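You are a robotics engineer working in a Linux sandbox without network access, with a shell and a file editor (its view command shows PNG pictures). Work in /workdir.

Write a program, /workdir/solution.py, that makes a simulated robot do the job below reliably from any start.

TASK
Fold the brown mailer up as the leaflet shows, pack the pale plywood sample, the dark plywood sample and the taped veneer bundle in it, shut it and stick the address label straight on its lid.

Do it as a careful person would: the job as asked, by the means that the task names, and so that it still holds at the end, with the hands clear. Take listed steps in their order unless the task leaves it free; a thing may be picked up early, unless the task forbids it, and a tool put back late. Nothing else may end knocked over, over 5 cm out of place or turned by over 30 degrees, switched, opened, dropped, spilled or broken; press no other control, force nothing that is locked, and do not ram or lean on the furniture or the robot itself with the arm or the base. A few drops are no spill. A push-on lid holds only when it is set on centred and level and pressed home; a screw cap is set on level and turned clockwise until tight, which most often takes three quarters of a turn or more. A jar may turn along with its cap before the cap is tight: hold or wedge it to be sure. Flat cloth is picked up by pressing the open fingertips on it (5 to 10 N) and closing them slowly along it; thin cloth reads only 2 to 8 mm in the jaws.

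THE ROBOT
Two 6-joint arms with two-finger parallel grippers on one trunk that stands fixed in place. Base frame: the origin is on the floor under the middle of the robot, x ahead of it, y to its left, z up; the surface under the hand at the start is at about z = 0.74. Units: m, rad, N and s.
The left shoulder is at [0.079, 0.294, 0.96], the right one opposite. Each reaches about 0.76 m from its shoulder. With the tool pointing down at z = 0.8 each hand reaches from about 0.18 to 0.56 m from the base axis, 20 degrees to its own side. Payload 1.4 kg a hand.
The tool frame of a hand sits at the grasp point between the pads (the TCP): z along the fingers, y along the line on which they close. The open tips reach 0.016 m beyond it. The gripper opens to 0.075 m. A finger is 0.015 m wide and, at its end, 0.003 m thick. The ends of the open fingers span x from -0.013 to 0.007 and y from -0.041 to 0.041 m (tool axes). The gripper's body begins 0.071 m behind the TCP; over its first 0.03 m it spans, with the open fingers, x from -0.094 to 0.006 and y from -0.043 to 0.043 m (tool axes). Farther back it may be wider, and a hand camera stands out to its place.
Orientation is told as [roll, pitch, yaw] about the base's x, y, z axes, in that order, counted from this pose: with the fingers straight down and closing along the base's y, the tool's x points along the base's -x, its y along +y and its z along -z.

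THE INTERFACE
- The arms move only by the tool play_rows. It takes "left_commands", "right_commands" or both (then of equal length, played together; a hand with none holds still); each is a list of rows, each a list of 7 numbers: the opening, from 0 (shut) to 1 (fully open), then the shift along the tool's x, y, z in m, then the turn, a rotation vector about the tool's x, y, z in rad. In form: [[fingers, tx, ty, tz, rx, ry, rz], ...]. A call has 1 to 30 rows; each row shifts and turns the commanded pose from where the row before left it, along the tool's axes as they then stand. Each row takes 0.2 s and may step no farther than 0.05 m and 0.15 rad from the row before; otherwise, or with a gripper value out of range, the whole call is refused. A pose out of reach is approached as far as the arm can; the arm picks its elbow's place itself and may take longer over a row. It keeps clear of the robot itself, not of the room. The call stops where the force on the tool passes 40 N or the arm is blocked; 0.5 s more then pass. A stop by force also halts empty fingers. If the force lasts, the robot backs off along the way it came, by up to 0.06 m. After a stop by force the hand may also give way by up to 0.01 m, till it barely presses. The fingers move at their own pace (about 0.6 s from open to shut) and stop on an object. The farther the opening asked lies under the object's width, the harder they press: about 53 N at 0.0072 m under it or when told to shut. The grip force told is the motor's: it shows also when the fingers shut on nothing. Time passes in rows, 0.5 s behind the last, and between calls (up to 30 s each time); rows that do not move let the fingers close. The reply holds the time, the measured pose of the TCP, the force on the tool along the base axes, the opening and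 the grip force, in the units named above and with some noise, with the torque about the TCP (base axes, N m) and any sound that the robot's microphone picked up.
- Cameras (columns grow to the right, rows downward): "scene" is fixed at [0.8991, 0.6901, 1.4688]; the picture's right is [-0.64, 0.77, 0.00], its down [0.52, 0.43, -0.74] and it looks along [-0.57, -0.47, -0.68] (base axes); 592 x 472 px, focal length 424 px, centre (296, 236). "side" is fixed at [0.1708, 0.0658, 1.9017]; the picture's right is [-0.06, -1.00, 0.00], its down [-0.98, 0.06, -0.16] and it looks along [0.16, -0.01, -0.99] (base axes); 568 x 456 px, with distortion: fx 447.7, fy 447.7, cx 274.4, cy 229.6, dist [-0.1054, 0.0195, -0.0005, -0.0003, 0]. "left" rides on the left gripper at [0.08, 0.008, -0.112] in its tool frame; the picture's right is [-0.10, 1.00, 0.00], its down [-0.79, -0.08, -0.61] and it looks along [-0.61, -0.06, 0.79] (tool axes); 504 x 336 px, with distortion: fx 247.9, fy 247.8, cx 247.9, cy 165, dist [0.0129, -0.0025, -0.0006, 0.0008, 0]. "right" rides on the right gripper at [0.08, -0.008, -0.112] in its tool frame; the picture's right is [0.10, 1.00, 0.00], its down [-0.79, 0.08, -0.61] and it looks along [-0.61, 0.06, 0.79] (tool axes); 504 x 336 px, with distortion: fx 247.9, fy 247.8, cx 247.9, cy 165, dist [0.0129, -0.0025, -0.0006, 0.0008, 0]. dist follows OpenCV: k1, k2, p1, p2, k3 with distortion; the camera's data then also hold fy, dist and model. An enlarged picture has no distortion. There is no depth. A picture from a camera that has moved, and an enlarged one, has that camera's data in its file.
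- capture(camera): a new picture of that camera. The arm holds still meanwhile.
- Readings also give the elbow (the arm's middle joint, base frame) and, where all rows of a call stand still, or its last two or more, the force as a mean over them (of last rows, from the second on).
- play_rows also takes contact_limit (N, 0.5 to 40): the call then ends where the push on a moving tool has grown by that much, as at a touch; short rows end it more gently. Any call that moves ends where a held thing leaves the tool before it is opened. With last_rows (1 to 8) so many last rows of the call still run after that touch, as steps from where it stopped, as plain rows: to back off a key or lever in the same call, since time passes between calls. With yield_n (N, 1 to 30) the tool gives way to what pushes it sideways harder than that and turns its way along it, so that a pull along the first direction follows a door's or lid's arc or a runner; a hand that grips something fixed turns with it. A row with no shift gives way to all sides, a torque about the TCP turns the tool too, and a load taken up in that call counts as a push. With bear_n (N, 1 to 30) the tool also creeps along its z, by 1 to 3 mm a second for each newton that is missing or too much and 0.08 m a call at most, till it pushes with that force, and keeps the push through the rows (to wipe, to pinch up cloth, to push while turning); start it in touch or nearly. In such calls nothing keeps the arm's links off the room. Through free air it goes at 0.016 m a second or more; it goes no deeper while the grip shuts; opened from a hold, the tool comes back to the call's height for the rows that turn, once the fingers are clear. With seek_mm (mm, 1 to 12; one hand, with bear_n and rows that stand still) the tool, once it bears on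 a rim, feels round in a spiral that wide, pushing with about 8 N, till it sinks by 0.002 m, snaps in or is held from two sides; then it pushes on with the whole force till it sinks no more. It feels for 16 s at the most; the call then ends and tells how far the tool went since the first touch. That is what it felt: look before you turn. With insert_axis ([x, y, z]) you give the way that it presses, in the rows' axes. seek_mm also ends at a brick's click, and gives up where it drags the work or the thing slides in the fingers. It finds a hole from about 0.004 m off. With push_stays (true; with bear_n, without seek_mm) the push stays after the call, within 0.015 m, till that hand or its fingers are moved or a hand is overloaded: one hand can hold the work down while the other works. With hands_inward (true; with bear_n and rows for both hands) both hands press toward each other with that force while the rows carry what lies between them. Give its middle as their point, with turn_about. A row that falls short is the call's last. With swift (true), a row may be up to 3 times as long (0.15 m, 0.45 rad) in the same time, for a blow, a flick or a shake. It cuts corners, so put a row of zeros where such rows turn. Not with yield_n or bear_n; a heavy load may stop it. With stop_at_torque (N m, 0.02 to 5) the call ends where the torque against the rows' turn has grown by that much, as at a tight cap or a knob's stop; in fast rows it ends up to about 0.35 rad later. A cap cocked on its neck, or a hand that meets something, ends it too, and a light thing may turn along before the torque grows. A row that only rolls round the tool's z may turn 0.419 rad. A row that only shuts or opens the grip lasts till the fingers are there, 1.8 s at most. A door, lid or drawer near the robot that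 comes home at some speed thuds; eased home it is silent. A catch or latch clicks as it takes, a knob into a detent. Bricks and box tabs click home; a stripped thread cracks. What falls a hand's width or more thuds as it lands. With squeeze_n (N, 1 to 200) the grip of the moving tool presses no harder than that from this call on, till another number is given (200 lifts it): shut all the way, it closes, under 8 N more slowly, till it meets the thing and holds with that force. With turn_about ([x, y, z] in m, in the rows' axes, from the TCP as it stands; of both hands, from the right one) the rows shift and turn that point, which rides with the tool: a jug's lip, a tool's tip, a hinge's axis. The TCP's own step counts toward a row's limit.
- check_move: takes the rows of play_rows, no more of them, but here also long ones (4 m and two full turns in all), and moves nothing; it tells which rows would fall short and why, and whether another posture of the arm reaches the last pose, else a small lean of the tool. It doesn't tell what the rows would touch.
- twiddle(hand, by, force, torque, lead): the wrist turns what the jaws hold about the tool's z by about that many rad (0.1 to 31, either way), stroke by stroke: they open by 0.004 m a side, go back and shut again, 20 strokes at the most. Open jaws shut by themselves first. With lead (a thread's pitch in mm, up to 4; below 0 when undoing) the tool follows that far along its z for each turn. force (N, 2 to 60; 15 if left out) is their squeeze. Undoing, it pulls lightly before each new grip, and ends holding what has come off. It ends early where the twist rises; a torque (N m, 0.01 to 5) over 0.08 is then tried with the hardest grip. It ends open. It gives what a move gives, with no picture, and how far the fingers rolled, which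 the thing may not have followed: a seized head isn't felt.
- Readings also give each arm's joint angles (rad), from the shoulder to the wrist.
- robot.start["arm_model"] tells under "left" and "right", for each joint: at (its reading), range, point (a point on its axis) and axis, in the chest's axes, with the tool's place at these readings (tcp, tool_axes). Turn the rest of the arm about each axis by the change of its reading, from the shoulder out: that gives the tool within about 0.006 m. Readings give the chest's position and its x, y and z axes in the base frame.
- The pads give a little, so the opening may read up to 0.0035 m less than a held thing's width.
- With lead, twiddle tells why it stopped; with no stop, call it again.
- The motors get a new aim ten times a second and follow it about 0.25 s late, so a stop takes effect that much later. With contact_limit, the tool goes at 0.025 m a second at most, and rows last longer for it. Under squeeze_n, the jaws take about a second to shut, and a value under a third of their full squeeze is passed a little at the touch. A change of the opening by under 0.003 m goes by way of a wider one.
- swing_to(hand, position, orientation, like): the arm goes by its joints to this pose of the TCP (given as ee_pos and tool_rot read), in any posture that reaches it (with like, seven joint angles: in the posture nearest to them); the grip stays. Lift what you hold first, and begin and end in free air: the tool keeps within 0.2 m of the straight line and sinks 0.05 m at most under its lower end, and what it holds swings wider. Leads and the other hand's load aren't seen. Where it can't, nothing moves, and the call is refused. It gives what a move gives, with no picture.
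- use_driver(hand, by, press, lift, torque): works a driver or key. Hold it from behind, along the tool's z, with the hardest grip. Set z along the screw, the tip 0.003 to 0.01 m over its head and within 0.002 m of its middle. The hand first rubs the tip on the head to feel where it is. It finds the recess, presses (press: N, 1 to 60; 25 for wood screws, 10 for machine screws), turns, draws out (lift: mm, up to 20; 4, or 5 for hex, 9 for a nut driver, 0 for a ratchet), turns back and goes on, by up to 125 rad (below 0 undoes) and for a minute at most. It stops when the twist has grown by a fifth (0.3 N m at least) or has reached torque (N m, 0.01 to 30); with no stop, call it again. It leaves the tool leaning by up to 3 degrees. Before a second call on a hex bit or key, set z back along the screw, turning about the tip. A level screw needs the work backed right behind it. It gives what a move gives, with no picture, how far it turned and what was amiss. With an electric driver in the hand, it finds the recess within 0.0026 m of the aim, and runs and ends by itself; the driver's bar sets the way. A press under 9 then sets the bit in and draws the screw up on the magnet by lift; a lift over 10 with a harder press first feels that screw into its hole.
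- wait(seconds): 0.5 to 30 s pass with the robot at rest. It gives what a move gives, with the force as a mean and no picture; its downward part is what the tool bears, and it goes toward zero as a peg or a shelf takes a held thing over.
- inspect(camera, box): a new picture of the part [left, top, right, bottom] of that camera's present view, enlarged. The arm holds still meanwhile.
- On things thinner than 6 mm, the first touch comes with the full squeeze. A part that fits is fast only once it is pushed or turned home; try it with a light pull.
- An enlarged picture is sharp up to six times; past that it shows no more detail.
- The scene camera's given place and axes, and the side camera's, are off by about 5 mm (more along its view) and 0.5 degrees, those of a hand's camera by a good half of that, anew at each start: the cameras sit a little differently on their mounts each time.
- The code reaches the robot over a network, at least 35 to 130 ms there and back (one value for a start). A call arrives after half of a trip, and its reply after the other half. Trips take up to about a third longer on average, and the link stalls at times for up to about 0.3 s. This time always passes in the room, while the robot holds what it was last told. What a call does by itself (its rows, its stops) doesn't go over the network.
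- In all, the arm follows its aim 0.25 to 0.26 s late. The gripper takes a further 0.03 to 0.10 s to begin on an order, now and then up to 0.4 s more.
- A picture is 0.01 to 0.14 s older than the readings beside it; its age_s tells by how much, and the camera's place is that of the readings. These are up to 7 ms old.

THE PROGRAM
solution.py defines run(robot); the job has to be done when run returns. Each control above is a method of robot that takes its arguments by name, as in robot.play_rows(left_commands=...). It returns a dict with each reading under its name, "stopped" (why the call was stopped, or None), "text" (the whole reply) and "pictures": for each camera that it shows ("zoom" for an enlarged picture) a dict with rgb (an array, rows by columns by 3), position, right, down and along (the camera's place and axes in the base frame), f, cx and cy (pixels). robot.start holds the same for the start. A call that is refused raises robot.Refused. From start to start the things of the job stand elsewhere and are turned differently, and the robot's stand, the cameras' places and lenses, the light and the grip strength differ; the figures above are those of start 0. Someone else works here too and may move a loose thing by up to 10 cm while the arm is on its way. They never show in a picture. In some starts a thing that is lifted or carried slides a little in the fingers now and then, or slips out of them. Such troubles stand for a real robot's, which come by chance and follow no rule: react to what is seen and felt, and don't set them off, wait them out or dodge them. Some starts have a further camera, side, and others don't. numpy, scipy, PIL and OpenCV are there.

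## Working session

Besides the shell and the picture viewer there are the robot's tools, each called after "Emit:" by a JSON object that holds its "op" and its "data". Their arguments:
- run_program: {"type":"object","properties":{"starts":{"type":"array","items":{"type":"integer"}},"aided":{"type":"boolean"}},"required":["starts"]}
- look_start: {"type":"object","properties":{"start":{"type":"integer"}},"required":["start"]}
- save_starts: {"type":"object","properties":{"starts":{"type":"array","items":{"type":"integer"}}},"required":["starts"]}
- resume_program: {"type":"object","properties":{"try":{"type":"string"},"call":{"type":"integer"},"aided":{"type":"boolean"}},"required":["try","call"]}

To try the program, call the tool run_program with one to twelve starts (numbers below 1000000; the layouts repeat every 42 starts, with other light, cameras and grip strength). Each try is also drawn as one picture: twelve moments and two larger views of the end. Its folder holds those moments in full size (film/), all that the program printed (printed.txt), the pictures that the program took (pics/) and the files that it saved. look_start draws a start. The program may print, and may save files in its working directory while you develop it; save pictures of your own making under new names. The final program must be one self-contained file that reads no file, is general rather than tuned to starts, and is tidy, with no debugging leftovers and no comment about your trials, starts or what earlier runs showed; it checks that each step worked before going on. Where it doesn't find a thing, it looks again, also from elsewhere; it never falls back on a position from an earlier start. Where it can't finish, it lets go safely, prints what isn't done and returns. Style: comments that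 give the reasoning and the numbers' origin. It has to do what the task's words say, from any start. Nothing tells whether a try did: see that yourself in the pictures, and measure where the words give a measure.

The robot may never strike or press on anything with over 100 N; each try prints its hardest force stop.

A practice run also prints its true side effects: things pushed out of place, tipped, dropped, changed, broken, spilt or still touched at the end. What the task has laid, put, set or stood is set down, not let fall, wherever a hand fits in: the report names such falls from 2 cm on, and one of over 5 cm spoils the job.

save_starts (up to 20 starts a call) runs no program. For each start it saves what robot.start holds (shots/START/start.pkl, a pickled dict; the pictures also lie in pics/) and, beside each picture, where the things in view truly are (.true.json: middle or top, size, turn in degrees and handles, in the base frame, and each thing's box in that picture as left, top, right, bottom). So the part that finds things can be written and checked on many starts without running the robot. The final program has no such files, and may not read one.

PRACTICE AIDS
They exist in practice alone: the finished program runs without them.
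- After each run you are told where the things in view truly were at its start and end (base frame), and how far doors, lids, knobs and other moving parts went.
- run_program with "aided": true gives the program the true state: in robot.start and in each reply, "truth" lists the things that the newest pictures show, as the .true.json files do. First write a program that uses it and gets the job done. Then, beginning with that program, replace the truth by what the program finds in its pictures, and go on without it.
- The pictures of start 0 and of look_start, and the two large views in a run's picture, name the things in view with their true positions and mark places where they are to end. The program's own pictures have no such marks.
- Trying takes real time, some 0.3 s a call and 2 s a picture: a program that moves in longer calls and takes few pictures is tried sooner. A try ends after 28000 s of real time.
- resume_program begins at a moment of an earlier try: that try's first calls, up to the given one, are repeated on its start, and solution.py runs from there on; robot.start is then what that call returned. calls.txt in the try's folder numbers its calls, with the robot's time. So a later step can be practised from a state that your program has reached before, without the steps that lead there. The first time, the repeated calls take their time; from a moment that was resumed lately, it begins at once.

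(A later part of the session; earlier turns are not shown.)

```bash
cd /workdir; cat src/ops.py
```

```text
STIFF={'fw':.45,'bw':.5,'l':.45,'tf':.43,'fe':.145,'be':.145,'ow':.3,'wt':.3,'iw':.3,'lw':.27}
def stiffness(n): return STIFF.get(n) or STIFF[n[1:]]
def moment(n,th,rest): return 1000*stiffness(n)*rad(max(0,min(th-rest,.36*th+10)))
def sprung(th): return max(0,min(.6*th,.75*(th-18)))
def bent(ang,**k): return dict(ang,**k)
class Hinge:
    """the crease of panel n, abreast of its point x, y"""
    def __init__(s,ang,n,x,y):
        parent,at,out,_=PANELS[n]; R,t=fold(ang)[parent]; s.r=(A([x,y])-at)@out; s.name=n; s.x,s.y=x,y
        s.c=R@[*(A([x,y])-s.r*A(out)),1.5]+t; s.e=R@[*out,0]; s.n=R[:,2]
    def out(s,th): return s.e*np.cos(rad(th))+s.n*np.sin(rad(th))
    def at(s,th,r,off): return s.c+r*s.out(th)-(off+1.5)*s.out(th+90)
    def polar(s,p,off):
        a,b=(p-s.c)@s.e,(p-s.c)@s.n; r=np.hypot(a,b); return (deg(np.arctan2(b,a)+np.arcsin(min(1,(off+1.5)/r)))+90)%360-90,r
def between(x,xs,Rs):
    u=np.interp(x,xs,range(len(xs))); i=min(int(u),len(xs)-2); return Rs[i]@expm((u-i)*logm(Rs[i].T@Rs[i+1]))
def grab(b,h,w,N=12):
    """takes hold of a handle, sets its wall upright and leans on it"""
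    (above,_),(at,_),*way=w.path(b.ang,0)[:-2]; travel(b,h,above,28); b.go({h:at},v=14); b.grip(h,0,hold=3,squeeze_n=50); b.show('grab',[h]); b.held[h]=w,dict(b.ang)
    if w.n=='fw': return b.go({h:[at.but(g=0,F=-6*Z),way[-1][0].but(F=-N*Z)]},v=8,w=.06,tag='handle')
    for g,ang in way:
        th=ang['bw']; _,y,z=g.p-[0,61.5,1.5]; M=moment('bw',th,b.ang['bw'])+30*np.cos(rad(th))-80; down=np.clip(M/max(-y,1),4,11 if y<2 else 5)
        b.go({h:g.but(F=[0,-np.clip((M+down*y)/z,0,.35*down+1.5),-down])},v=6,w=.06,tag='erect')
    if N: b.go({h:g.but(F=-N*Z)},tag='handle',hold=1)
def hold(b,h,g,N=19):
    if hasattr(g,'handle'): return grab(b,h,g.handle)
    travel(b,h,g.but(p=g.p-45*g.R[:,2]),g.g); b.go({h:g.by(0,0,10)}); b.go({h:g.by(0,0,0)},v=6); b.go({h:g.but(F=-N*Z)},tag='hold')
def unhold(b,h,far=45,fast=False):
    """a wall that nothing holds fast is eased back to where it rests, since it overshoots if it snaps back"""
    if h in b.held:
        w,before=b.held.pop(h); angs=w.eased(before)[:1 if fast else 3]
        b.go({h:[w.goal(e,F=-3*Z) for e in angs]},v=7,w=.07,tag='ease'); b.go({h:w.goal(angs[-1],28)},rows=4,squeeze_n=200); return b.go({h:w.goal(angs[-1],28,55)},v=20)
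    g=b.goal(h).but(F=0*Z); b.go({h:[g,g.but(p=g.p-far*g.R[:,2])]})
def park(b,*hands):
    for h in hands or sorted(NAME,key=lambda h:-b.at(h)[2]):
        if np.abs(b.arm[h].q-WATCH).max()>.001: travel(b,h,WATCH,75)
        if b.arm[h].astray or np.abs(b.arm[h].qm-b.arm[h].q).max()>.02: b.anchor(h)
def sweep(b,h,p,Rs,offs,rest,step,most):
    """carries the finger round the crease. The arm is soft, so it leans on with most of the crease's force, and adds what its lag shows to be missing"""
    H=p.H; aimed=None; th=p.ths[0]; extra=0; along=lambda a,v:np.interp(a,p.ths,v)
    for i in range(24):
        th,r=H.polar(b.at(h),along(th+step/2,offs))
        if th>p.ths[-1]-2: break
        if aimed is not None:
            lag=aimed-th
            if extra>=most and lag>.8*asked: break
            extra=np.clip(extra+.02*most*(lag-1)*r/50,-.3*most,most)
        aimed=min(th+step,p.ths[-1]+2); asked=aimed-th; mid=(th+2*aimed)/3; want=along(aimed,p.radii)
        F=(.75*moment(H.name,aimed,rest)/want+extra)*(H.out(mid+90)-H.out(mid)*np.tan(rad(12*np.clip((r-want)/5+1,0,1.6))))
        b.go({h:G(H.at(aimed,r+np.clip(want-r,-5,3),along(aimed,offs))+along(aimed,p.shifts)*p.axis,between(aimed,p.ths,Rs),0,F)},v=8,tag=f'{H.name}{th:.0f}r{r:.0f}x{extra:.0f}')
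    return th
class Push:
    """a fold by one finger tip: the way in, the sweep from first to goal with the tip at the panel's points spot(angle), and the way back out"""
    def __init__(s,b,n,spot,first,goal,enter,leave,also=(),along=lambda th:{}):
        s.H=Hinge(b.ang,n,*spot(first)); s.k=len(enter); s.ths=np.linspace(first,goal,int((goal-first)/24)+2); s.axis=np.cross(s.H.e,s.H.n)
        hinges=[Hinge(b.ang,n,*spot(th)) for th in s.ths]; s.radii=[e.r for e in hinges]; s.shifts=[(e.c-s.H.c)@s.axis for e in hinges]
        s.after=bent(b.ang,**{n:max(sprung(goal),b.ang[n]) if goal>100 else goal-6}); back=np.linspace(goal,s.after[n],4)[1:]
        at=lambda th,gap,where:Contact(n,*where,bent(b.ang,**{n:th},**along(th)),gap,also,most=np.interp(th,[60,110],[30,13]) if also else 13)
        s.stages=enter+[at(th,0,spot(th)) for th in s.ths]+[at(th,gap,spot(goal)) for th,gap in zip(back,(1,2,10))]+leave(s.after)
def plan_push(b,pushes,near):
    best=(np.inf,)
    for p in pushes: best=team(b,p.stages,(lambda P,o:near(P,o,p)) if callable(near) else near,best)
    if len(best)==1: return best
    return *best,[p for p in pushes if p.stages is best[3]][0]
def pause(b,seconds):
    while seconds>0: b.last={**b.last,**b.r.wait(seconds=min(30,seconds))}; seconds-=30
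    b.truth()
def push(b,pushes,near,step=11,most=7,dwell=0,lift=0):
    plan=(np.inf,)
    for ways in pushes:
        if len(plan)==1: plan=plan_push(b,ways,near)
    yield plan[0]
    cost,h,g,stages,goals,p=plan; n=p.H.name; rest=b.ang[n]; j=p.k+len(p.ths); log('plan',n,round(cost,1),NAME[h],p.H.x,'hold',getattr(g,'handle',g.p),g.R[:,2].round(1),g.g)
    travel(b,h,goals[0],0); hold(b,-h,g)
    if lift: e=g.handle.goal(bent(b.ang,fw=84)); b.go({-h:[e,e.by(0,0,lift)]},v=8,w=.07,tag='lift')
    for i,(s,e) in enumerate(zip(stages[1:p.k+1],goals[1:]),1):
        if lift and i==p.k: b.go({-h:[g.handle.goal(bent(b.ang,fw=87)),g.but(g=0,F=-12*Z)]},v=6,w=.07,tag='lower')
        if e.p[2]<9 and not isinstance(s,Contact): b.exact(h,e,1.5,v=15,tag='in')
        else: b.go({h:e.but(F=.6*s.n*moment(n,s.ang[n],rest)/norm(e.p-p.H.c)) if isinstance(s,Contact) else e},v=10 if isinstance(s,Contact) else 20,tag='in')
    sweep(b,h,p,[e.R for e in goals[p.k:j]],[s.off(e.R[None])[0] for s,e in zip(stages[p.k:j],goals[p.k:])],rest,step,most)
    pause(b,dwell); b.show('top'); F=b.goal(h).F
    b.go({h:[e.but(F=u*norm(F)*s.n) for e,s,u in zip(goals[j:j+3],stages[j:],(.35,.12,0))]},v=9,tag='out'); b.go({h:goals[j+3:]},v=25); unhold(b,-h)
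def front_pushes(b,goal=140):
    r=b.ang['fw']; a=bent(b.ang,fw=max(r,14)); out=[]
    for x in(45,-45,22,-22,68,-68):
        enter=[Stage([x,-142,60],b.ang),Stage([x,-138,8],b.ang),Stage([x,-119,6.5+max(0,r-20)*.6],a,{'fw':12})] if r<40 else [Stage([x,-135,80],b.ang),Contact('fw',x,-108,b.ang,14)]
        out.append(Push(b,'fw',lambda th:(x,np.interp(th,[32,70,100,140],[-114,-108,-108,-114])),max(r+8,32) if r<40 else r,goal,enter,lambda e:[Stage([x,-105,100],e)]))
    return out
def flat_ear_pushes(b,n,goal=145):
    s=1 if n[0]=='r' else -1; r=b.ang[n]; out=[]
    for y in(88,):
        enter=[Stage([s*190,y,60],b.ang),Stage([s*176,y,8],b.ang),Stage([s*148,y,7],bent(b.ang,**{n:max(r,20)}),{n:30})]
        out.append(Push(b,n,lambda th:(s*np.interp(th,[30,70],[146,150]),y),max(r+8,30),goal,enter,lambda e:[Stage([s*135,y,100],e)]))
    return out
def plan_erect(b,n):
    """the wrist can't follow the wall through a right angle, so it takes two or three strokes"""
    for stroke in(60,52,44):
        ang=bent(b.ang,fw=87,tilt=0); stages=[]; starts=[]
        while ang['bw']<47:
            top=min(90,ang['bw']+stroke); more=handle_stages(ang,*by_ear(n,top)); more[0].fresh=True; starts.append(len(stages)); stages+=more; ang=bent(ang,bw=sprung(top))
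        plan=team(b,stages,by_front(87))
        if plan[0]<25: return *plan[:3],[plan[4][i] for i in starts]
    return np.inf,
def erect(b,n,dwell=14):
    """raises the back wall by its ear n while the other hand holds the front wall"""
    plan=plan_erect(b,n); yield plan[0]
    cost,h,g,strokes=plan; log('plan erect',round(cost,1),NAME[h],[e.handle for e in strokes],'hold',g.handle); travel(b,h,strokes[0],28); hold(b,-h,g); guess=bent(b.ang,fw=87,tilt=0)
    for e in strokes:
        b.ang=dict(guess); grab(b,h,e.handle,0); pause(b,dwell); b.show('top'); unhold(b,h); guess['bw']=sprung(e.handle.up['bw'])
    unhold(b,-h)
def ear_pushes(b,n,goal=150):
    """the finger slides down the ear as it folds it, which draws the wall in; a level finger would push the wall back out"""
    s=1 if n[0]=='r' else -1; k=1 if n[1]=='b' else -1; r=b.ang[n]; out=[]
    for y in((80,) if k>0 else(88,98)):
        H=Hinge(b.ang,n,s*150,k*y); clear=lambda e:Stage(H.at(e[n],H.r+12,28)+45*Z,e)
        out.append(Push(b,n,lambda th:(s*150,k*np.interp(th,[70,goal],[y,75])),r,goal,[clear(b.ang),Contact(n,s*150,k*y,b.ang,16)],lambda e:[clear(e)]))
    return out
def near_hinge(P,o,p):
    d=P-p.H.c; lever=np.abs(d@p.axis)/o; return np.where(lever<1.65,7*lever**2,np.inf)+norm(d[:,:2],axis=1)/80+abs(o-60)/20
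def ear_pose(way,t,o,y,F=0):
    s,k,cam,beta=way; out=k*Y; R0=frame(-Z*np.cos(rad(beta))-cam*X*np.sin(rad(beta)),cam*X)
    return G([s*122,k*y,2.7+5*np.sin(rad(beta))],rot(k*X,t)@R0,o,-F*Z,TIP-Y*np.sign(R0[:,1]@out)*(o/2+1.2))
def ear_stages(b,n,top):
    k=1 if n=='bw' else -1; rest=b.ang[n]; t0=max(-2.4,rest-20); ways=[(s,k,cam,beta) for s in(1,-1) for cam in(1,-1) for beta in(20,26,32,38)]; like=A([((w[3]-28)/12)**2 for w in ways])
    touch={e+p:45 for e in'rl' for p in(n[0]+'e','ow','lw')}; stages=[Posed([ear_pose(w,t0,70,58).by(0,0,45+rest*.6) for w in ways],b.ang,touch,like)]
    return ways,stages+[Posed([ear_pose(w,t,o,y) for w in ways],bent(b.ang,**{n:max(rest,t+rest-max(t0,0))}),touch) for t,o,y in[(t0,70,58)]+[(t,55,63) for t in np.linspace(t0,top,5)[1:]]]
def plan_ear(b,n):
    best=(np.inf,)
    for top in(60,50,40):
        ways,stages=ear_stages(b,n,top); k=ways[0][1]; plan=team(b,stages,lambda P,o:norm((P-[0,k*30,0])[:,:2],axis=1)/60+abs(o-56)/20)
        if plan[0]+(60-top)/4<best[0]: best=plan[0]+(60-top)/4,plan[1],plan[2],ways[stages[0].goals.index(plan[4][0])],top
        if best[0]<(70-top)/4+2: break
    return best
def take_ear(b,h,way,rest,top):
    """pinches an ear up off the table, clamps it edge to edge and tilts it, and its wall with it, to top"""
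    a=b.arm[h]; P=lambda *e:ear_pose(way,*e); up=rot(way[1]*X,rest)@Z
    for i,dip in enumerate((-4,-5.5,-2.4,-6.5,-3.4)):
        t=dip if rest<5 else rest-4
        b.go({h:P(t,69,58).by(*12*up)}); b.exact(h,P(t,69,57).by(0,0,4),v=5); b.go({h:P(t,69,57,6)},rows=2)
        b.go({h:P(t,60,58,8)},rows=2,squeeze_n=10); b.go({h:P(t,62,58,8).but(g=52)},tag='shut'); t+=7
        b.go({h:P(t,a.opening,121-a.opening,8).but(g=50)},w=.035,tag='tilt'); b.go({h:P(t,55,64.6,5).but(g=43)},rows=3,hold=1,squeeze_n=35,tag='clamp')
        for goal in np.linspace(t,top,int((top-t)/15)+2)[1:]:
            if a.opening<49: break
            b.go({h:P(goal,55,64.6-goal/20,5).but(g=43).by(0,0,goal/40)},w=.05,tag='tilt'); t=goal
        log('EAR',i,a.opening)
        if a.opening>49: return
        drop_ear(b,h,way,t,20)
    raise Short('ear slips')
def drop_ear(b,h,way,t,far=55):
    e=ear_pose(way,t,62,63).by(0,0,1.5); b.go({h:e},squeeze_n=200,tag='open'); b.go({h:e.but(p=e.p-20*e.R[:,2])},v=8,tag='off'); b.go({h:e.but(p=e.p-far*e.R[:,2])})
def raise_by_ear(b,n,dwell=20):
    plan=plan_ear(b,n); yield plan[0]
    cost,h,g,way,top=plan; log('plan ear',n,round(cost,1),NAME[h],way,top,'hold',g.p,g.R[:,2].round(1),g.g); rest=b.ang[n]
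    travel(b,h,ear_pose(way,0,70,58).by(0,0,45+rest*.6),70); hold(b,-h,g); take_ear(b,h,way,rest,top); pause(b,dwell); t=.55*top-3
    b.go({h:ear_pose(way,t,55,63,2).but(g=43).by(0,0,1.5)},w=.07,tag='back'); drop_ear(b,h,way,t); unhold(b,-h)
def some(P): return P[np.linspace(0,len(P)-1,5).astype(int)]
def haul(b,P):
    """slides the flat blank along the poses P by one of its ears"""
    best=(np.inf,)
    for n in('bw','fw'):
        ways,stages=ear_stages(b,n,max(12,b.ang[n]+10)); last=stages[-1]
        for h in NAME:
            cost=lambda b,s:rate(b,h,A([g.p+g.R@(TIP-g.pt) for g in s.goals]),A([g.R for g in s.goals]),s.opening,s.ang,s.touch)
            c=stages[0].like+np.max([cost(b,s)[2] for s in stages],0)
            if c.min()>=best[0]: continue
            qs,_,cs=zip(*[cost(moved(b,p),last) for p in some(P)])
            c=c+np.max([*cs,cost(moved(b,P[-1]),stages[0])[2]],0)+np.where(np.abs(np.diff(qs,axis=0)).max((0,2))>1.5,np.inf,0)
            if c.min()<best[0]: best=c.min(),h,ways[c.argmin()],b.ang[n]
    yield best[0]
    cost,h,way,rest=best; top=max(12,rest+10); log('plan haul',round(cost,1),NAME[h],way,P[0],P[-1]); travel(b,h,ear_pose(way,0,70,58).by(0,0,45+rest*.6),70); take_ear(b,h,way,rest,top)
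    g=ear_pose(way,top-4,55,64).but(g=43).by(0,0,4); b.go({h:[b.into(g,p) for p in P]},v=15,w=.07,tag='haul',tries=0); b.set(*P[-1]); drop_ear(b,h,way,top-8)
def moved(b,pose): c=copy.copy(b); c.set(*pose); return c
RAISE=((15,4,4,45,55,1.2),(35,6,6,45,55,1.5),(60,7,6,45,55,1.7),(80,7,6,45,55,2),(90,8,7,45,55,2.5))
ROLL=((90,28,12,42,55,3),(90,52,13,38,48,3.5),(90,74,13,35,40,4),(90,90,15,33,32,5),(90,90,35,35,22,4.5),(90,90,55,39,12,4),(90,89,72,43,4,3.5),(90,78,93,45,0,3.5),(90,74,104,45,0,3))
class Flap:
    """stages of a hand at side flap n. The inner finger pushes the inner wall at r from its crease, and the outer finger comes to back the outer wall"""
    def __init__(s,b,n,handle):
        s.n=n; s.s=1 if n=='r' else -1; s.ways=[(beta,cam,y) for beta in(0,10,20,30,40) for cam in(-1,1) for y in(0,-12,-22)]; s.stages=[]; s.now=bent(b.ang,**handle[1])
    def add(s,x,z,t,o,ang,F=(0,0)):
        goals=[]
        for beta,cam,y in s.ways:
            R=rot(Y,s.s*t)@rot(X,beta)@frame(-Z,cam*Y); goals.append(G([s.s*x,y,z],R,o,[s.s*F[0],0,F[1]],TIP-Y*np.sign(s.s*R[0,1])*o/2))
        s.stages.append(Posed(goals,ang,{s.n+k:70 for k in('ow','wt','iw','fe','be')},A([(beta/30)**2+abs(y+10)/24 for beta,_,y in s.ways])/10))
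    def push(s,ow,wt,iw,r,t,f,gap=0):
        ang=bent(s.now,**{s.n+k:a for k,a in zip(('ow','wt','iw'),(ow,wt,iw))}); R,t0=fold(ang)[s.n+'iw']; x,_,z=(R@[s.s*(173.1+r),0,-1.5-gap]+t0)*[s.s,1,1]
        s.add(x,z,t,(ow>85)*np.clip((105-x)/np.cos(rad(t)),0,75),ang,f*(R[:,2]*[s.s,1,1])[::2])
def raise_flap(b,n,lift=34):
    """the mailer is lifted by its front wall, so that a finger gets under the flat flap"""
    handle=by_front(87); f=Flap(b,n,handle); x,_,z=on(f.now,n+'iw',f.s*235.8,0,0)*[f.s,1,1]; z=max(6.5,z-20)
    for e in((x+30,z+45,50),(x+20,z+2,55),(x-14,z,55)): f.add(*e,0,f.now)
    for e in RAISE[:3]: f.push(*e)
    f.push(28,3,3,45,55,0); f.push(28,3,3,90,55,0,8); plan=team(b,f.stages,handle); yield plan[0]
    cost,h,g,_,goals=plan; log('plan raise',n,round(cost,1),NAME[h],'hold',g.handle)
    travel(b,h,goals[0],0); hold(b,-h,g); g=g.but(g=0); b.go({-h:[g,g.by(0,0,lift)]},v=8,tag='lift')
    b.go({h:goals[1]},v=15); b.go({h:goals[2]},v=6,tag='under'); b.go({-h:[g,g.but(F=-13*Z)],h:goals[3]},v=6,tag='lower')
    b.go({h:goals[4:6]},v=10,tag='raise'); b.go({h:goals[6:]},v=15,tag='out'); unhold(b,-h)
REROLL=((90,72,56,45,18,4),(90,78,72,45,8,4))+ROLL[-2:]
def roll_stages(b,n,handle,dr=-12):
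    f=Flap(b,n,handle); ow,wt,iw=(b.ang[n+k] for k in('ow','wt','iw'))
    if wt<25:
        f.push(ow,wt,iw,90,55,0,15); f.push(ow,wt,iw,45,55,0,15)
        for e in RAISE:
            if e[0]>ow: f.push(*e)
        for e in ROLL: f.push(*e[:3],e[3]+dr*(e[2]<60),*e[4:])
    else:
        for th,r,t,o,back,F in((ow,50,55,75,60,0),(ow,50,55,75,10,0),((ow+90)/2,48,55,75,0,1.5),(90,46,55,75,0,3),(90,42,40,68,0,3)):
            ang=bent(f.now,**{n+'ow':th}); x,_,z=on(ang,n+'ow',f.s*(103.3+r),0,0)*[f.s,1,1]+rot(Y,t)@[-o,0,back]; f.add(x,z,t,o,ang,-F*A([np.sin(rad(th)),-np.cos(rad(th))]))
        f.push(90,wt+5,iw+5,45,27,3)
        for e in REROLL: f.push(*e)
    ang=f.stages[-1].ang; f.add(94,20,0,14,ang); f.add(88,85,0,24,ang); f.add(97.5,80,0,0,ang)
    return f.stages
def roll(b,n,dr=-12,squeeze=60):
    other='rl'[n=='r']; handle=by_front(91) if b.ang[other+'ow']>80 else by_ear(other+'be'); stages=roll_stages(b,n,handle,dr); plan=team(b,stages,handle); state=lambda tag:log(tag,b.clicks-clicks,[b.ang[n+k] for k in('ow','wt','iw')],b.ang['bw'],b.ang['fw'],a.opening)
    yield plan[0]
    cost,h,g,_,goals=plan; log('plan roll',n,round(cost,1),NAME[h],goals[-1].p,goals[-1].R[:,2],goals[-1].R[:,0],'hold',g.handle); clicks=b.clicks; a=b.arm[h]
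    travel(b,h,goals[0],goals[0].g); hold(b,-h,g); b.go({h:goals[1]},v=15,squeeze_n=12); dF=0*Z; path=goals[2:-3]
    for i,e in enumerate(path,len(ROLL)-len(path)):
        for k in range(1+2*(i>1)):
            b.go({h:e.but(F=e.F+dF)},v=8,w=.07,tag=f'roll{i}'); free=[i<5,1,1]; need=b.need(h)*free; dF=dF*free+.6*need; dF*=min(1,6/(norm(dF)+1e-6))
            if norm(need)<1.5: break
        if i==3: state('DWELT')
    shut,up,over=goals[-3:]
    for k in range(4):
        b.go({h:shut.but(g=0)},rows=3,hold=6,squeeze_n=squeeze if k<2 else 60); b.show('shut'); state('SHUT')
        if a.opening<13: break
        b.go({h:shut.but(g=a.opening+4)},hold=1); state('EASED')
    b.zoom('scene',(0,0,40),330); b.go({h:shut.but(g=0)},hold=3,squeeze_n=10); state('LIGHT')
    b.go({h:[shut.by(0,y,-z,g=0,F=-9*Z) for y,z in((8,2),(-8,4),(0,6))]},v=4,tag='slide'); state('SLID')
    b.go({h:shut.but(p=b.at(h,shut.pt))}); b.grip(h,24,squeeze_n=200); state('OPEN'); b.go({h:up},v=20,tag='up'); b.truth()
    if b.ang[n+'ow']>80 and b.clicks==clicks:
        b.exact(h,over); b.go({h:over.by(0,0,-13)},v=5); b.go({h:over.by(0,0,-14,F=-22*Z)},tag='press'); pause(b,3); b.zoom('scene',(0,0,40),330); state('PRESSED'); b.go({h:[over.by(0,0,-13),over.by(0,0,15)]})
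    unhold(b,-h,fast=b.clicks>clicks); state('ROLLED')
def carry(b,P):
    """one hand takes the front wall from above and slides the mailer along the poses P"""
    Rw,t=fold(b.ang)['fw']; up=-Rw[:,1]; touch={'fw':60}
    goals=[G(Rw@[u,-103,1.5]+t,rot(Rw[:,2],beta)@frame(-up,cam*Rw[:,0]),26) for u in(30,-30) for beta in range(-50,51,10) for cam in(1,-1)]; best=(np.inf,)
    for h in NAME:
        p=A([g.p for g in goals]); R=A([g.R for g in goals]); c=np.abs(R[:,:,2]@X); qs,_,cs=zip(*[rate(moved(b,pose),h,p,R,26,b.ang,touch) for pose in some(P)])
        c=c+np.max([*cs,*(rate(moved(b,pose),h,p-50*R[:,:,2],R,26,b.ang,touch)[2] for pose in P[[0,-1]])],0)+np.where(np.abs(np.diff(qs,axis=0)).max((0,2))>1.5,np.inf,0)
        if c.min()<best[0]: best=c.min(),h,goals[c.argmin()]
    yield best[0]
    c,h,g=best; log('plan carry',round(c,1),h,g.p,g.R[:,2],P[0],P[-1]); above=g.by(*-50*g.R[:,2]); travel(b,h,above,g.g); b.go({h:g},v=12); b.grip(h,0,hold=3,squeeze_n=30); b.show('held')
    b.go({h:[b.into(g.but(g=0),p) for p in P]},v=15,w=.07,tag='carry',tries=0); b.set(*P[-1]); b.grip(h,g.g,squeeze_n=200); b.go({h:above},v=20,tag='up')
def cheapest(b,h,ways,like,touch):
    """ways[k][i] is the goal of way k at moment i; gives the cost of each way"""
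    cost=A(like,float)
    for goals,t in zip(zip(*ways),touch): cost=cost+rate(b,h,A([g.p+g.R@(TIP-g.pt) for g in goals]),A([g.R for g in goals]),goals[0].g,b.ang,t)[2]
    return cost
GRIPS=[(G([u,0,4+5*abs(np.sin(rad(beta)))],rot(Y,beta)@frame(-Z,cam*X),72),(beta/30)**2+abs(u)/15) for beta in range(-54,55,9) for cam in(1,-1) for u in(0,-14,14,-28,28)]
def note(b,n,pose): b.things[n]=A(pose); b.blocks[n]=Block([*pose[:2],TABLE+9],pose[2],SAMPLE)
def plan_transfer(b,n,places,z):
    """the jaws may meet the sample askew, since it turns straight as they shut"""
    best=(np.inf,); free={n:40,'table':15}
    for h in NAME:
        takes=[(i,skew,b.into(g.but(R=rot(Z,skew)@g.R),b.things[n]),c+(skew/10)**2) for i,(g,c) in enumerate(GRIPS) for skew in(0,-14,14,-26,26)]
        first=cheapest(b,h,[[g,g.by(0,0,50)] for _,_,g,_ in takes],[e[3] for e in takes],[free]*2)
        for k in np.argsort(first)[:30]:
            if first[k]>=best[0]: break
            i,skew,take,_=takes[k]; puts=[b.into(GRIPS[i][0],(*pose[:2],pose[2]+turn)).by(0,0,z,g=56) for pose,_ in places for turn in(0,180)]
            c=first[k]+cheapest(b,h,[[g,g.by(0,0,35),g.by(0,0,95-z)] for g in puts],[c for _,c in places for _ in'ab'],[{**free,'base':15,**dict.fromkeys(b.packed,999)}]*3)
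            if c.min()<best[0]: best=c.min(),h,take,puts[c.argmin()],places[c.argmin()//2][0]
    return best
def seek(b,n,views):
    """looks for sample n in these views and notes where it is; gives how far that is from where it was, or None"""
    others=[p for k,p in b.things.items() if k not in(n,'label',*b.packed)]
    found=[p for p,_ in find_samples(views,footprint(b,4)) if all(norm((p-e)[:2])>40 for e in others)]
    for p in sorted(found,key=lambda p:norm((p-b.things[n])[:2])):
        p,share=fit_sample(views,p); d=p-b.things[n]; log('seek',n,p,round(share,2))
        if share>.35: p[2]-=180*round(d[2]/180); note(b,n,p); return norm([*d[:2],.6*((d[2]+90)%180-90)])
def search(b,n):
    """looks for a sample that isn't where it was: round that place, then all over the table"""
    park(b)
    for spots in([b.things[n][:2]],[(x,y) for y in(430,200,-200,-430) for x in(330,540)]):
        if seek(b,n,[snap(b,c) for c in b.fixed]+list(gazes(b,spots,380))) is not None: return
    raise Short('a sample is nowhere to be seen')
def rake(b,n):
    """a sample that lies too far to be gripped is drawn in by its end with the shut fingers"""
    pose=b.things[n]; ways=[]; like=[]
    for h in NAME:
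        toward=unit([60-pose[0],-300*h-pose[1],0]); M=rot(Z,pose[2]); end=max((M@[u,v,0] for u in(-36,36) for v in(-24,24)),key=lambda e:-e@toward); at=b.M.T@([*pose[:2],TABLE+8]+end-b.c); d=b.M.T@toward
        az=deg(np.arctan2(-d[1],-d[0])); tries=[G(at-24*d,aim(t,az+a,r),0) for t in(10,20,30,38,46) for a in(0,-30,30) for r in(0,180,90,-90)]
        for g in tries: ways.append((cheapest(b,h,[[g.by(0,0,45),g,g.by(*85*d)]],[0],[{n:30,'table':15},{n:30,'table':15},{n:999,'table':15}])[0]+3*(1+g.R[2,2]),h,g,d))
    cost,h,g,d=min(ways,key=lambda e:e[0]); log('plan rake',cost)
    if cost==np.inf: raise Short('a sample lies out of reach')
    travel(b,h,g.by(0,0,45),0); b.go({h:[g,g.by(*85*d)]},v=10,tag='rake'); b.go({h:g.by(*78*d+50*Z)})
def transfer(b,n,places,z=0):
    """takes sample n across its width and sets it down at the best of these places (pose and cost), z above the table"""
    for attempt in range(10):
        plan=plan_transfer(b,n,places,z)
        if len(plan)==1: rake(b,n); search(b,n); continue
        cost,h,take,put,pose=plan; a=b.arm[h]; before=b.things[n]; log('transfer',n,round(cost,1),NAME[h],before,take.R[:,2],put.p); park(b,-h); travel(b,h,take.by(0,0,50),72)
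        shift=seek(b,n,[snap(b,NAME[h])])
        if shift is None: search(b,n)
        if shift is None or shift>6: continue
        take=take.by(*b.M.T@[*(b.things[n]-before)[:2],0]); b.go({h:take},v=15,tag='at'); b.grip(h,40,hold=3,squeeze_n=30); b.show('held')
        try:
            if not 43<a.opening<52: raise Short('the sample is not between the jaws')
            b.go({h:take.by(0,0,85,g=40)},v=25,tries=0); del b.blocks[n]; travel(b,h,put.by(0,0,95-z),load=58); b.go({h:put.by(0,0,25,g=40)},v=25,tries=0)
            if a.opening<43: raise Short('the sample slipped out')
        except Short as e:
            log('RETRY',e); note(b,n,[*(b.c+b.M@b.at(h))[:2],before[2]]); g=b.goal(h); b.go({h:[g.but(g=72),g.by(0,0,max(0,90-g.p[2]),g=72)]},squeeze_n=200); search(b,n); continue
        b.go({h:put.but(g=40,F=-2*Z)},v=6,tag='down'); b.grip(h,58,squeeze_n=200); b.go({h:put.by(0,0,95-z,g=58)},v=25,tag='up')
        note(b,n,pose); return h
    raise Short('a sample could not be picked up')
def label_grips():
    return [(G([0,-32,0],rot(Z,az)@aim(tilt,90,roll),28),((tilt-65)/15)**2+(az/25)**2) for tilt in(45,55,65,75,85) for az in(0,-20,20) for roll in(90,-90)]
def take_label(b,place,z):
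    ways=[]; like=[]
    for g,c in label_grips():
        take=b.into(g,b.things['label']).by(0,0,75); put=b.into(g,place).by(0,0,z+3,g=0); back=-take.R[:,2]*[1,1,0]
        ways.append([take.by(*35*back),take,take.by(*30*back+50*Z,g=0),put.by(0,0,50),put]); like.append(c)
    c=cheapest(b,RIGHT,ways,like,[{'feeder':20}]*3+[{'base':20,'l':20}]*2); log('label',c.min(),ways[c.argmin()][1].R[:,2])
    if c.min()==np.inf: raise Short('no label')
    return ways[c.argmin()]
def outline_of(ang): return np.vstack([EDGE_AT[EDGE_PANEL==i][::3]@R.T+t for i,(R,t) in enumerate(list(fold(ang).values()))])
def routes(b,home,ignore=()):
    """ways to slide the mailer to the poses that home likes and that leave it room, the better ones first (Dijkstra on a lattice of poses)"""
    step=A([20,20,6]); now=A([*b.c[:2],b.yaw]); lo=np.minimum(np.ceil(([300,-140,-150]-now)/step),0); hi=np.maximum(np.floor(([540,240,-30]-now)/step),0)
    P=now+step*np.stack(np.meshgrid(*map(np.arange,lo,hi+1),indexing='ij'),-1); E=outline_of(b.ang); cells=GRID+(TABLE+10)*Z
    gaps=np.min([k.away(cells) for n,k in b.blocks.items() if n not in(*ignore,*b.packed)],0); gaps=gaps-CELL*cv2.distanceTransform((gaps==0).astype(np.uint8),cv2.DIST_L2,5)
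    gap=np.stack([lookup(gaps,P[:,:,k,None,:]*[1,1,0]+E@rot(Z,P[0,0,k,2]).T).min(-1) for k in range(P.shape[2])],-1); toll=1+(np.maximum(30-gap,0)/6)**2
    index=np.arange(gap.size).reshape(gap.shape); graph=[]
    for d in A(list(np.ndindex(3,3,3)))[14:]-1:
        i,j=(index[tuple(slice(max(0,e),n+min(0,e)) for e,n in zip(s*d,gap.shape))].ravel() for s in(1,-1)); graph.append((norm(d)*(toll.flat[i]+toll.flat[j])/2,i,j))
    w,i,j=map(np.concatenate,zip(*graph)); start=index[tuple((-lo).astype(int))]; far,back=dijkstra(coo_matrix((w,(i,j)),shape=(gap.size,)*2),False,start,True)
    P=P.reshape(-1,3); gap=gap.ravel(); cost=home(P)+far/12+(np.maximum(60-gap,0)/20)**2+np.where(gap<14,np.inf,0); cost[np.abs((P-now)/step).max(1)<1.5]=np.inf
    for _ in range(8):
        way=[cost.argmin()]
        if cost[way[0]]>40: return
        cost[np.abs((P-P[way[0]])/step).max(1)<1.5]=np.inf
        while way[-1]!=start: way.append(back[way[-1]])
        W=P[way[::-1]]; W[1:-1]=(W[:-2]+W[1:-1]+W[2:])/3; yield W
def slide(b,way):
    """moves the mailer along this way, as far as one grip can take it"""
    for end in sorted({max(2,round(len(way)*u)) for u in(1,.8,.6,.45,.3,.15)},reverse=True):
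        step=(carry if b.ang['fw']>55 else haul)(b,way[:end])
        if next(step)<12: return next(step,None)
    raise Short('no hand can slide the mailer')
def gaze(b,h,p,far,slant=25):
    """points the hand's camera at the place p (base frame) from this far, as steeply as the arm can; p comes to lie clear of the fingers in the picture"""
    Rm,pm=mount(h); R=b.M.T@POSES; ray=R@Rm@unit([0,-.1,1]); tips=b.M.T@(p-b.c)-far*ray+R@(TIP-pm); steep=deg(np.arccos(-ray[:,2])); k=np.flatnonzero(steep<50)
    q,B,c=rate(b,h,tips[k],R[k],75,b.ang); ok=c<np.inf
    if not ok.any(): raise Short('no view')
    c[ok]+=crowd(apart(B[ok],b.balls(-h)))+cramp(room(b,B[ok],b.ang)/2); c+=(steep[k]/slant)**2+(norm(q-b.arm[h].q,axis=1)/2.5)**2; i=k[c.argmin()]; travel(b,h,G(tips[i],R[i],75),75)
def gazes(b,spots,far):
    """pictures of these places on the table, each by the hand on that side"""
    for x,y in spots:
        h=LEFT if y>0 else RIGHT
        try: gaze(b,h,A([x,y,TABLE]),far)
        except Short: continue
        yield snap(b,NAME[h])
def snap(b,cam):
    """a picture with the camera's place corrected and the arms masked"""
    b.last={**b.last,**b.r.capture(camera=cam)}; b.truth(); v=View(b.last['pictures'][cam])
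    for h,a in b.arm.items():
        a.read(b.last)
        if cam==NAME[h]: v.q=read_joints(v,h); v.play=a.play; v.R,v.p=true_camera(h,v.q,a.play,a.cal)
    if cam in b.fixed: v.R,v.p=v.moved(b.fixed[cam])
    mask_arms(v,{h:(a.qm+a.cal[:6],a.opening,a.cal[25:28]) for h,a in b.arm.items()}); return v
```

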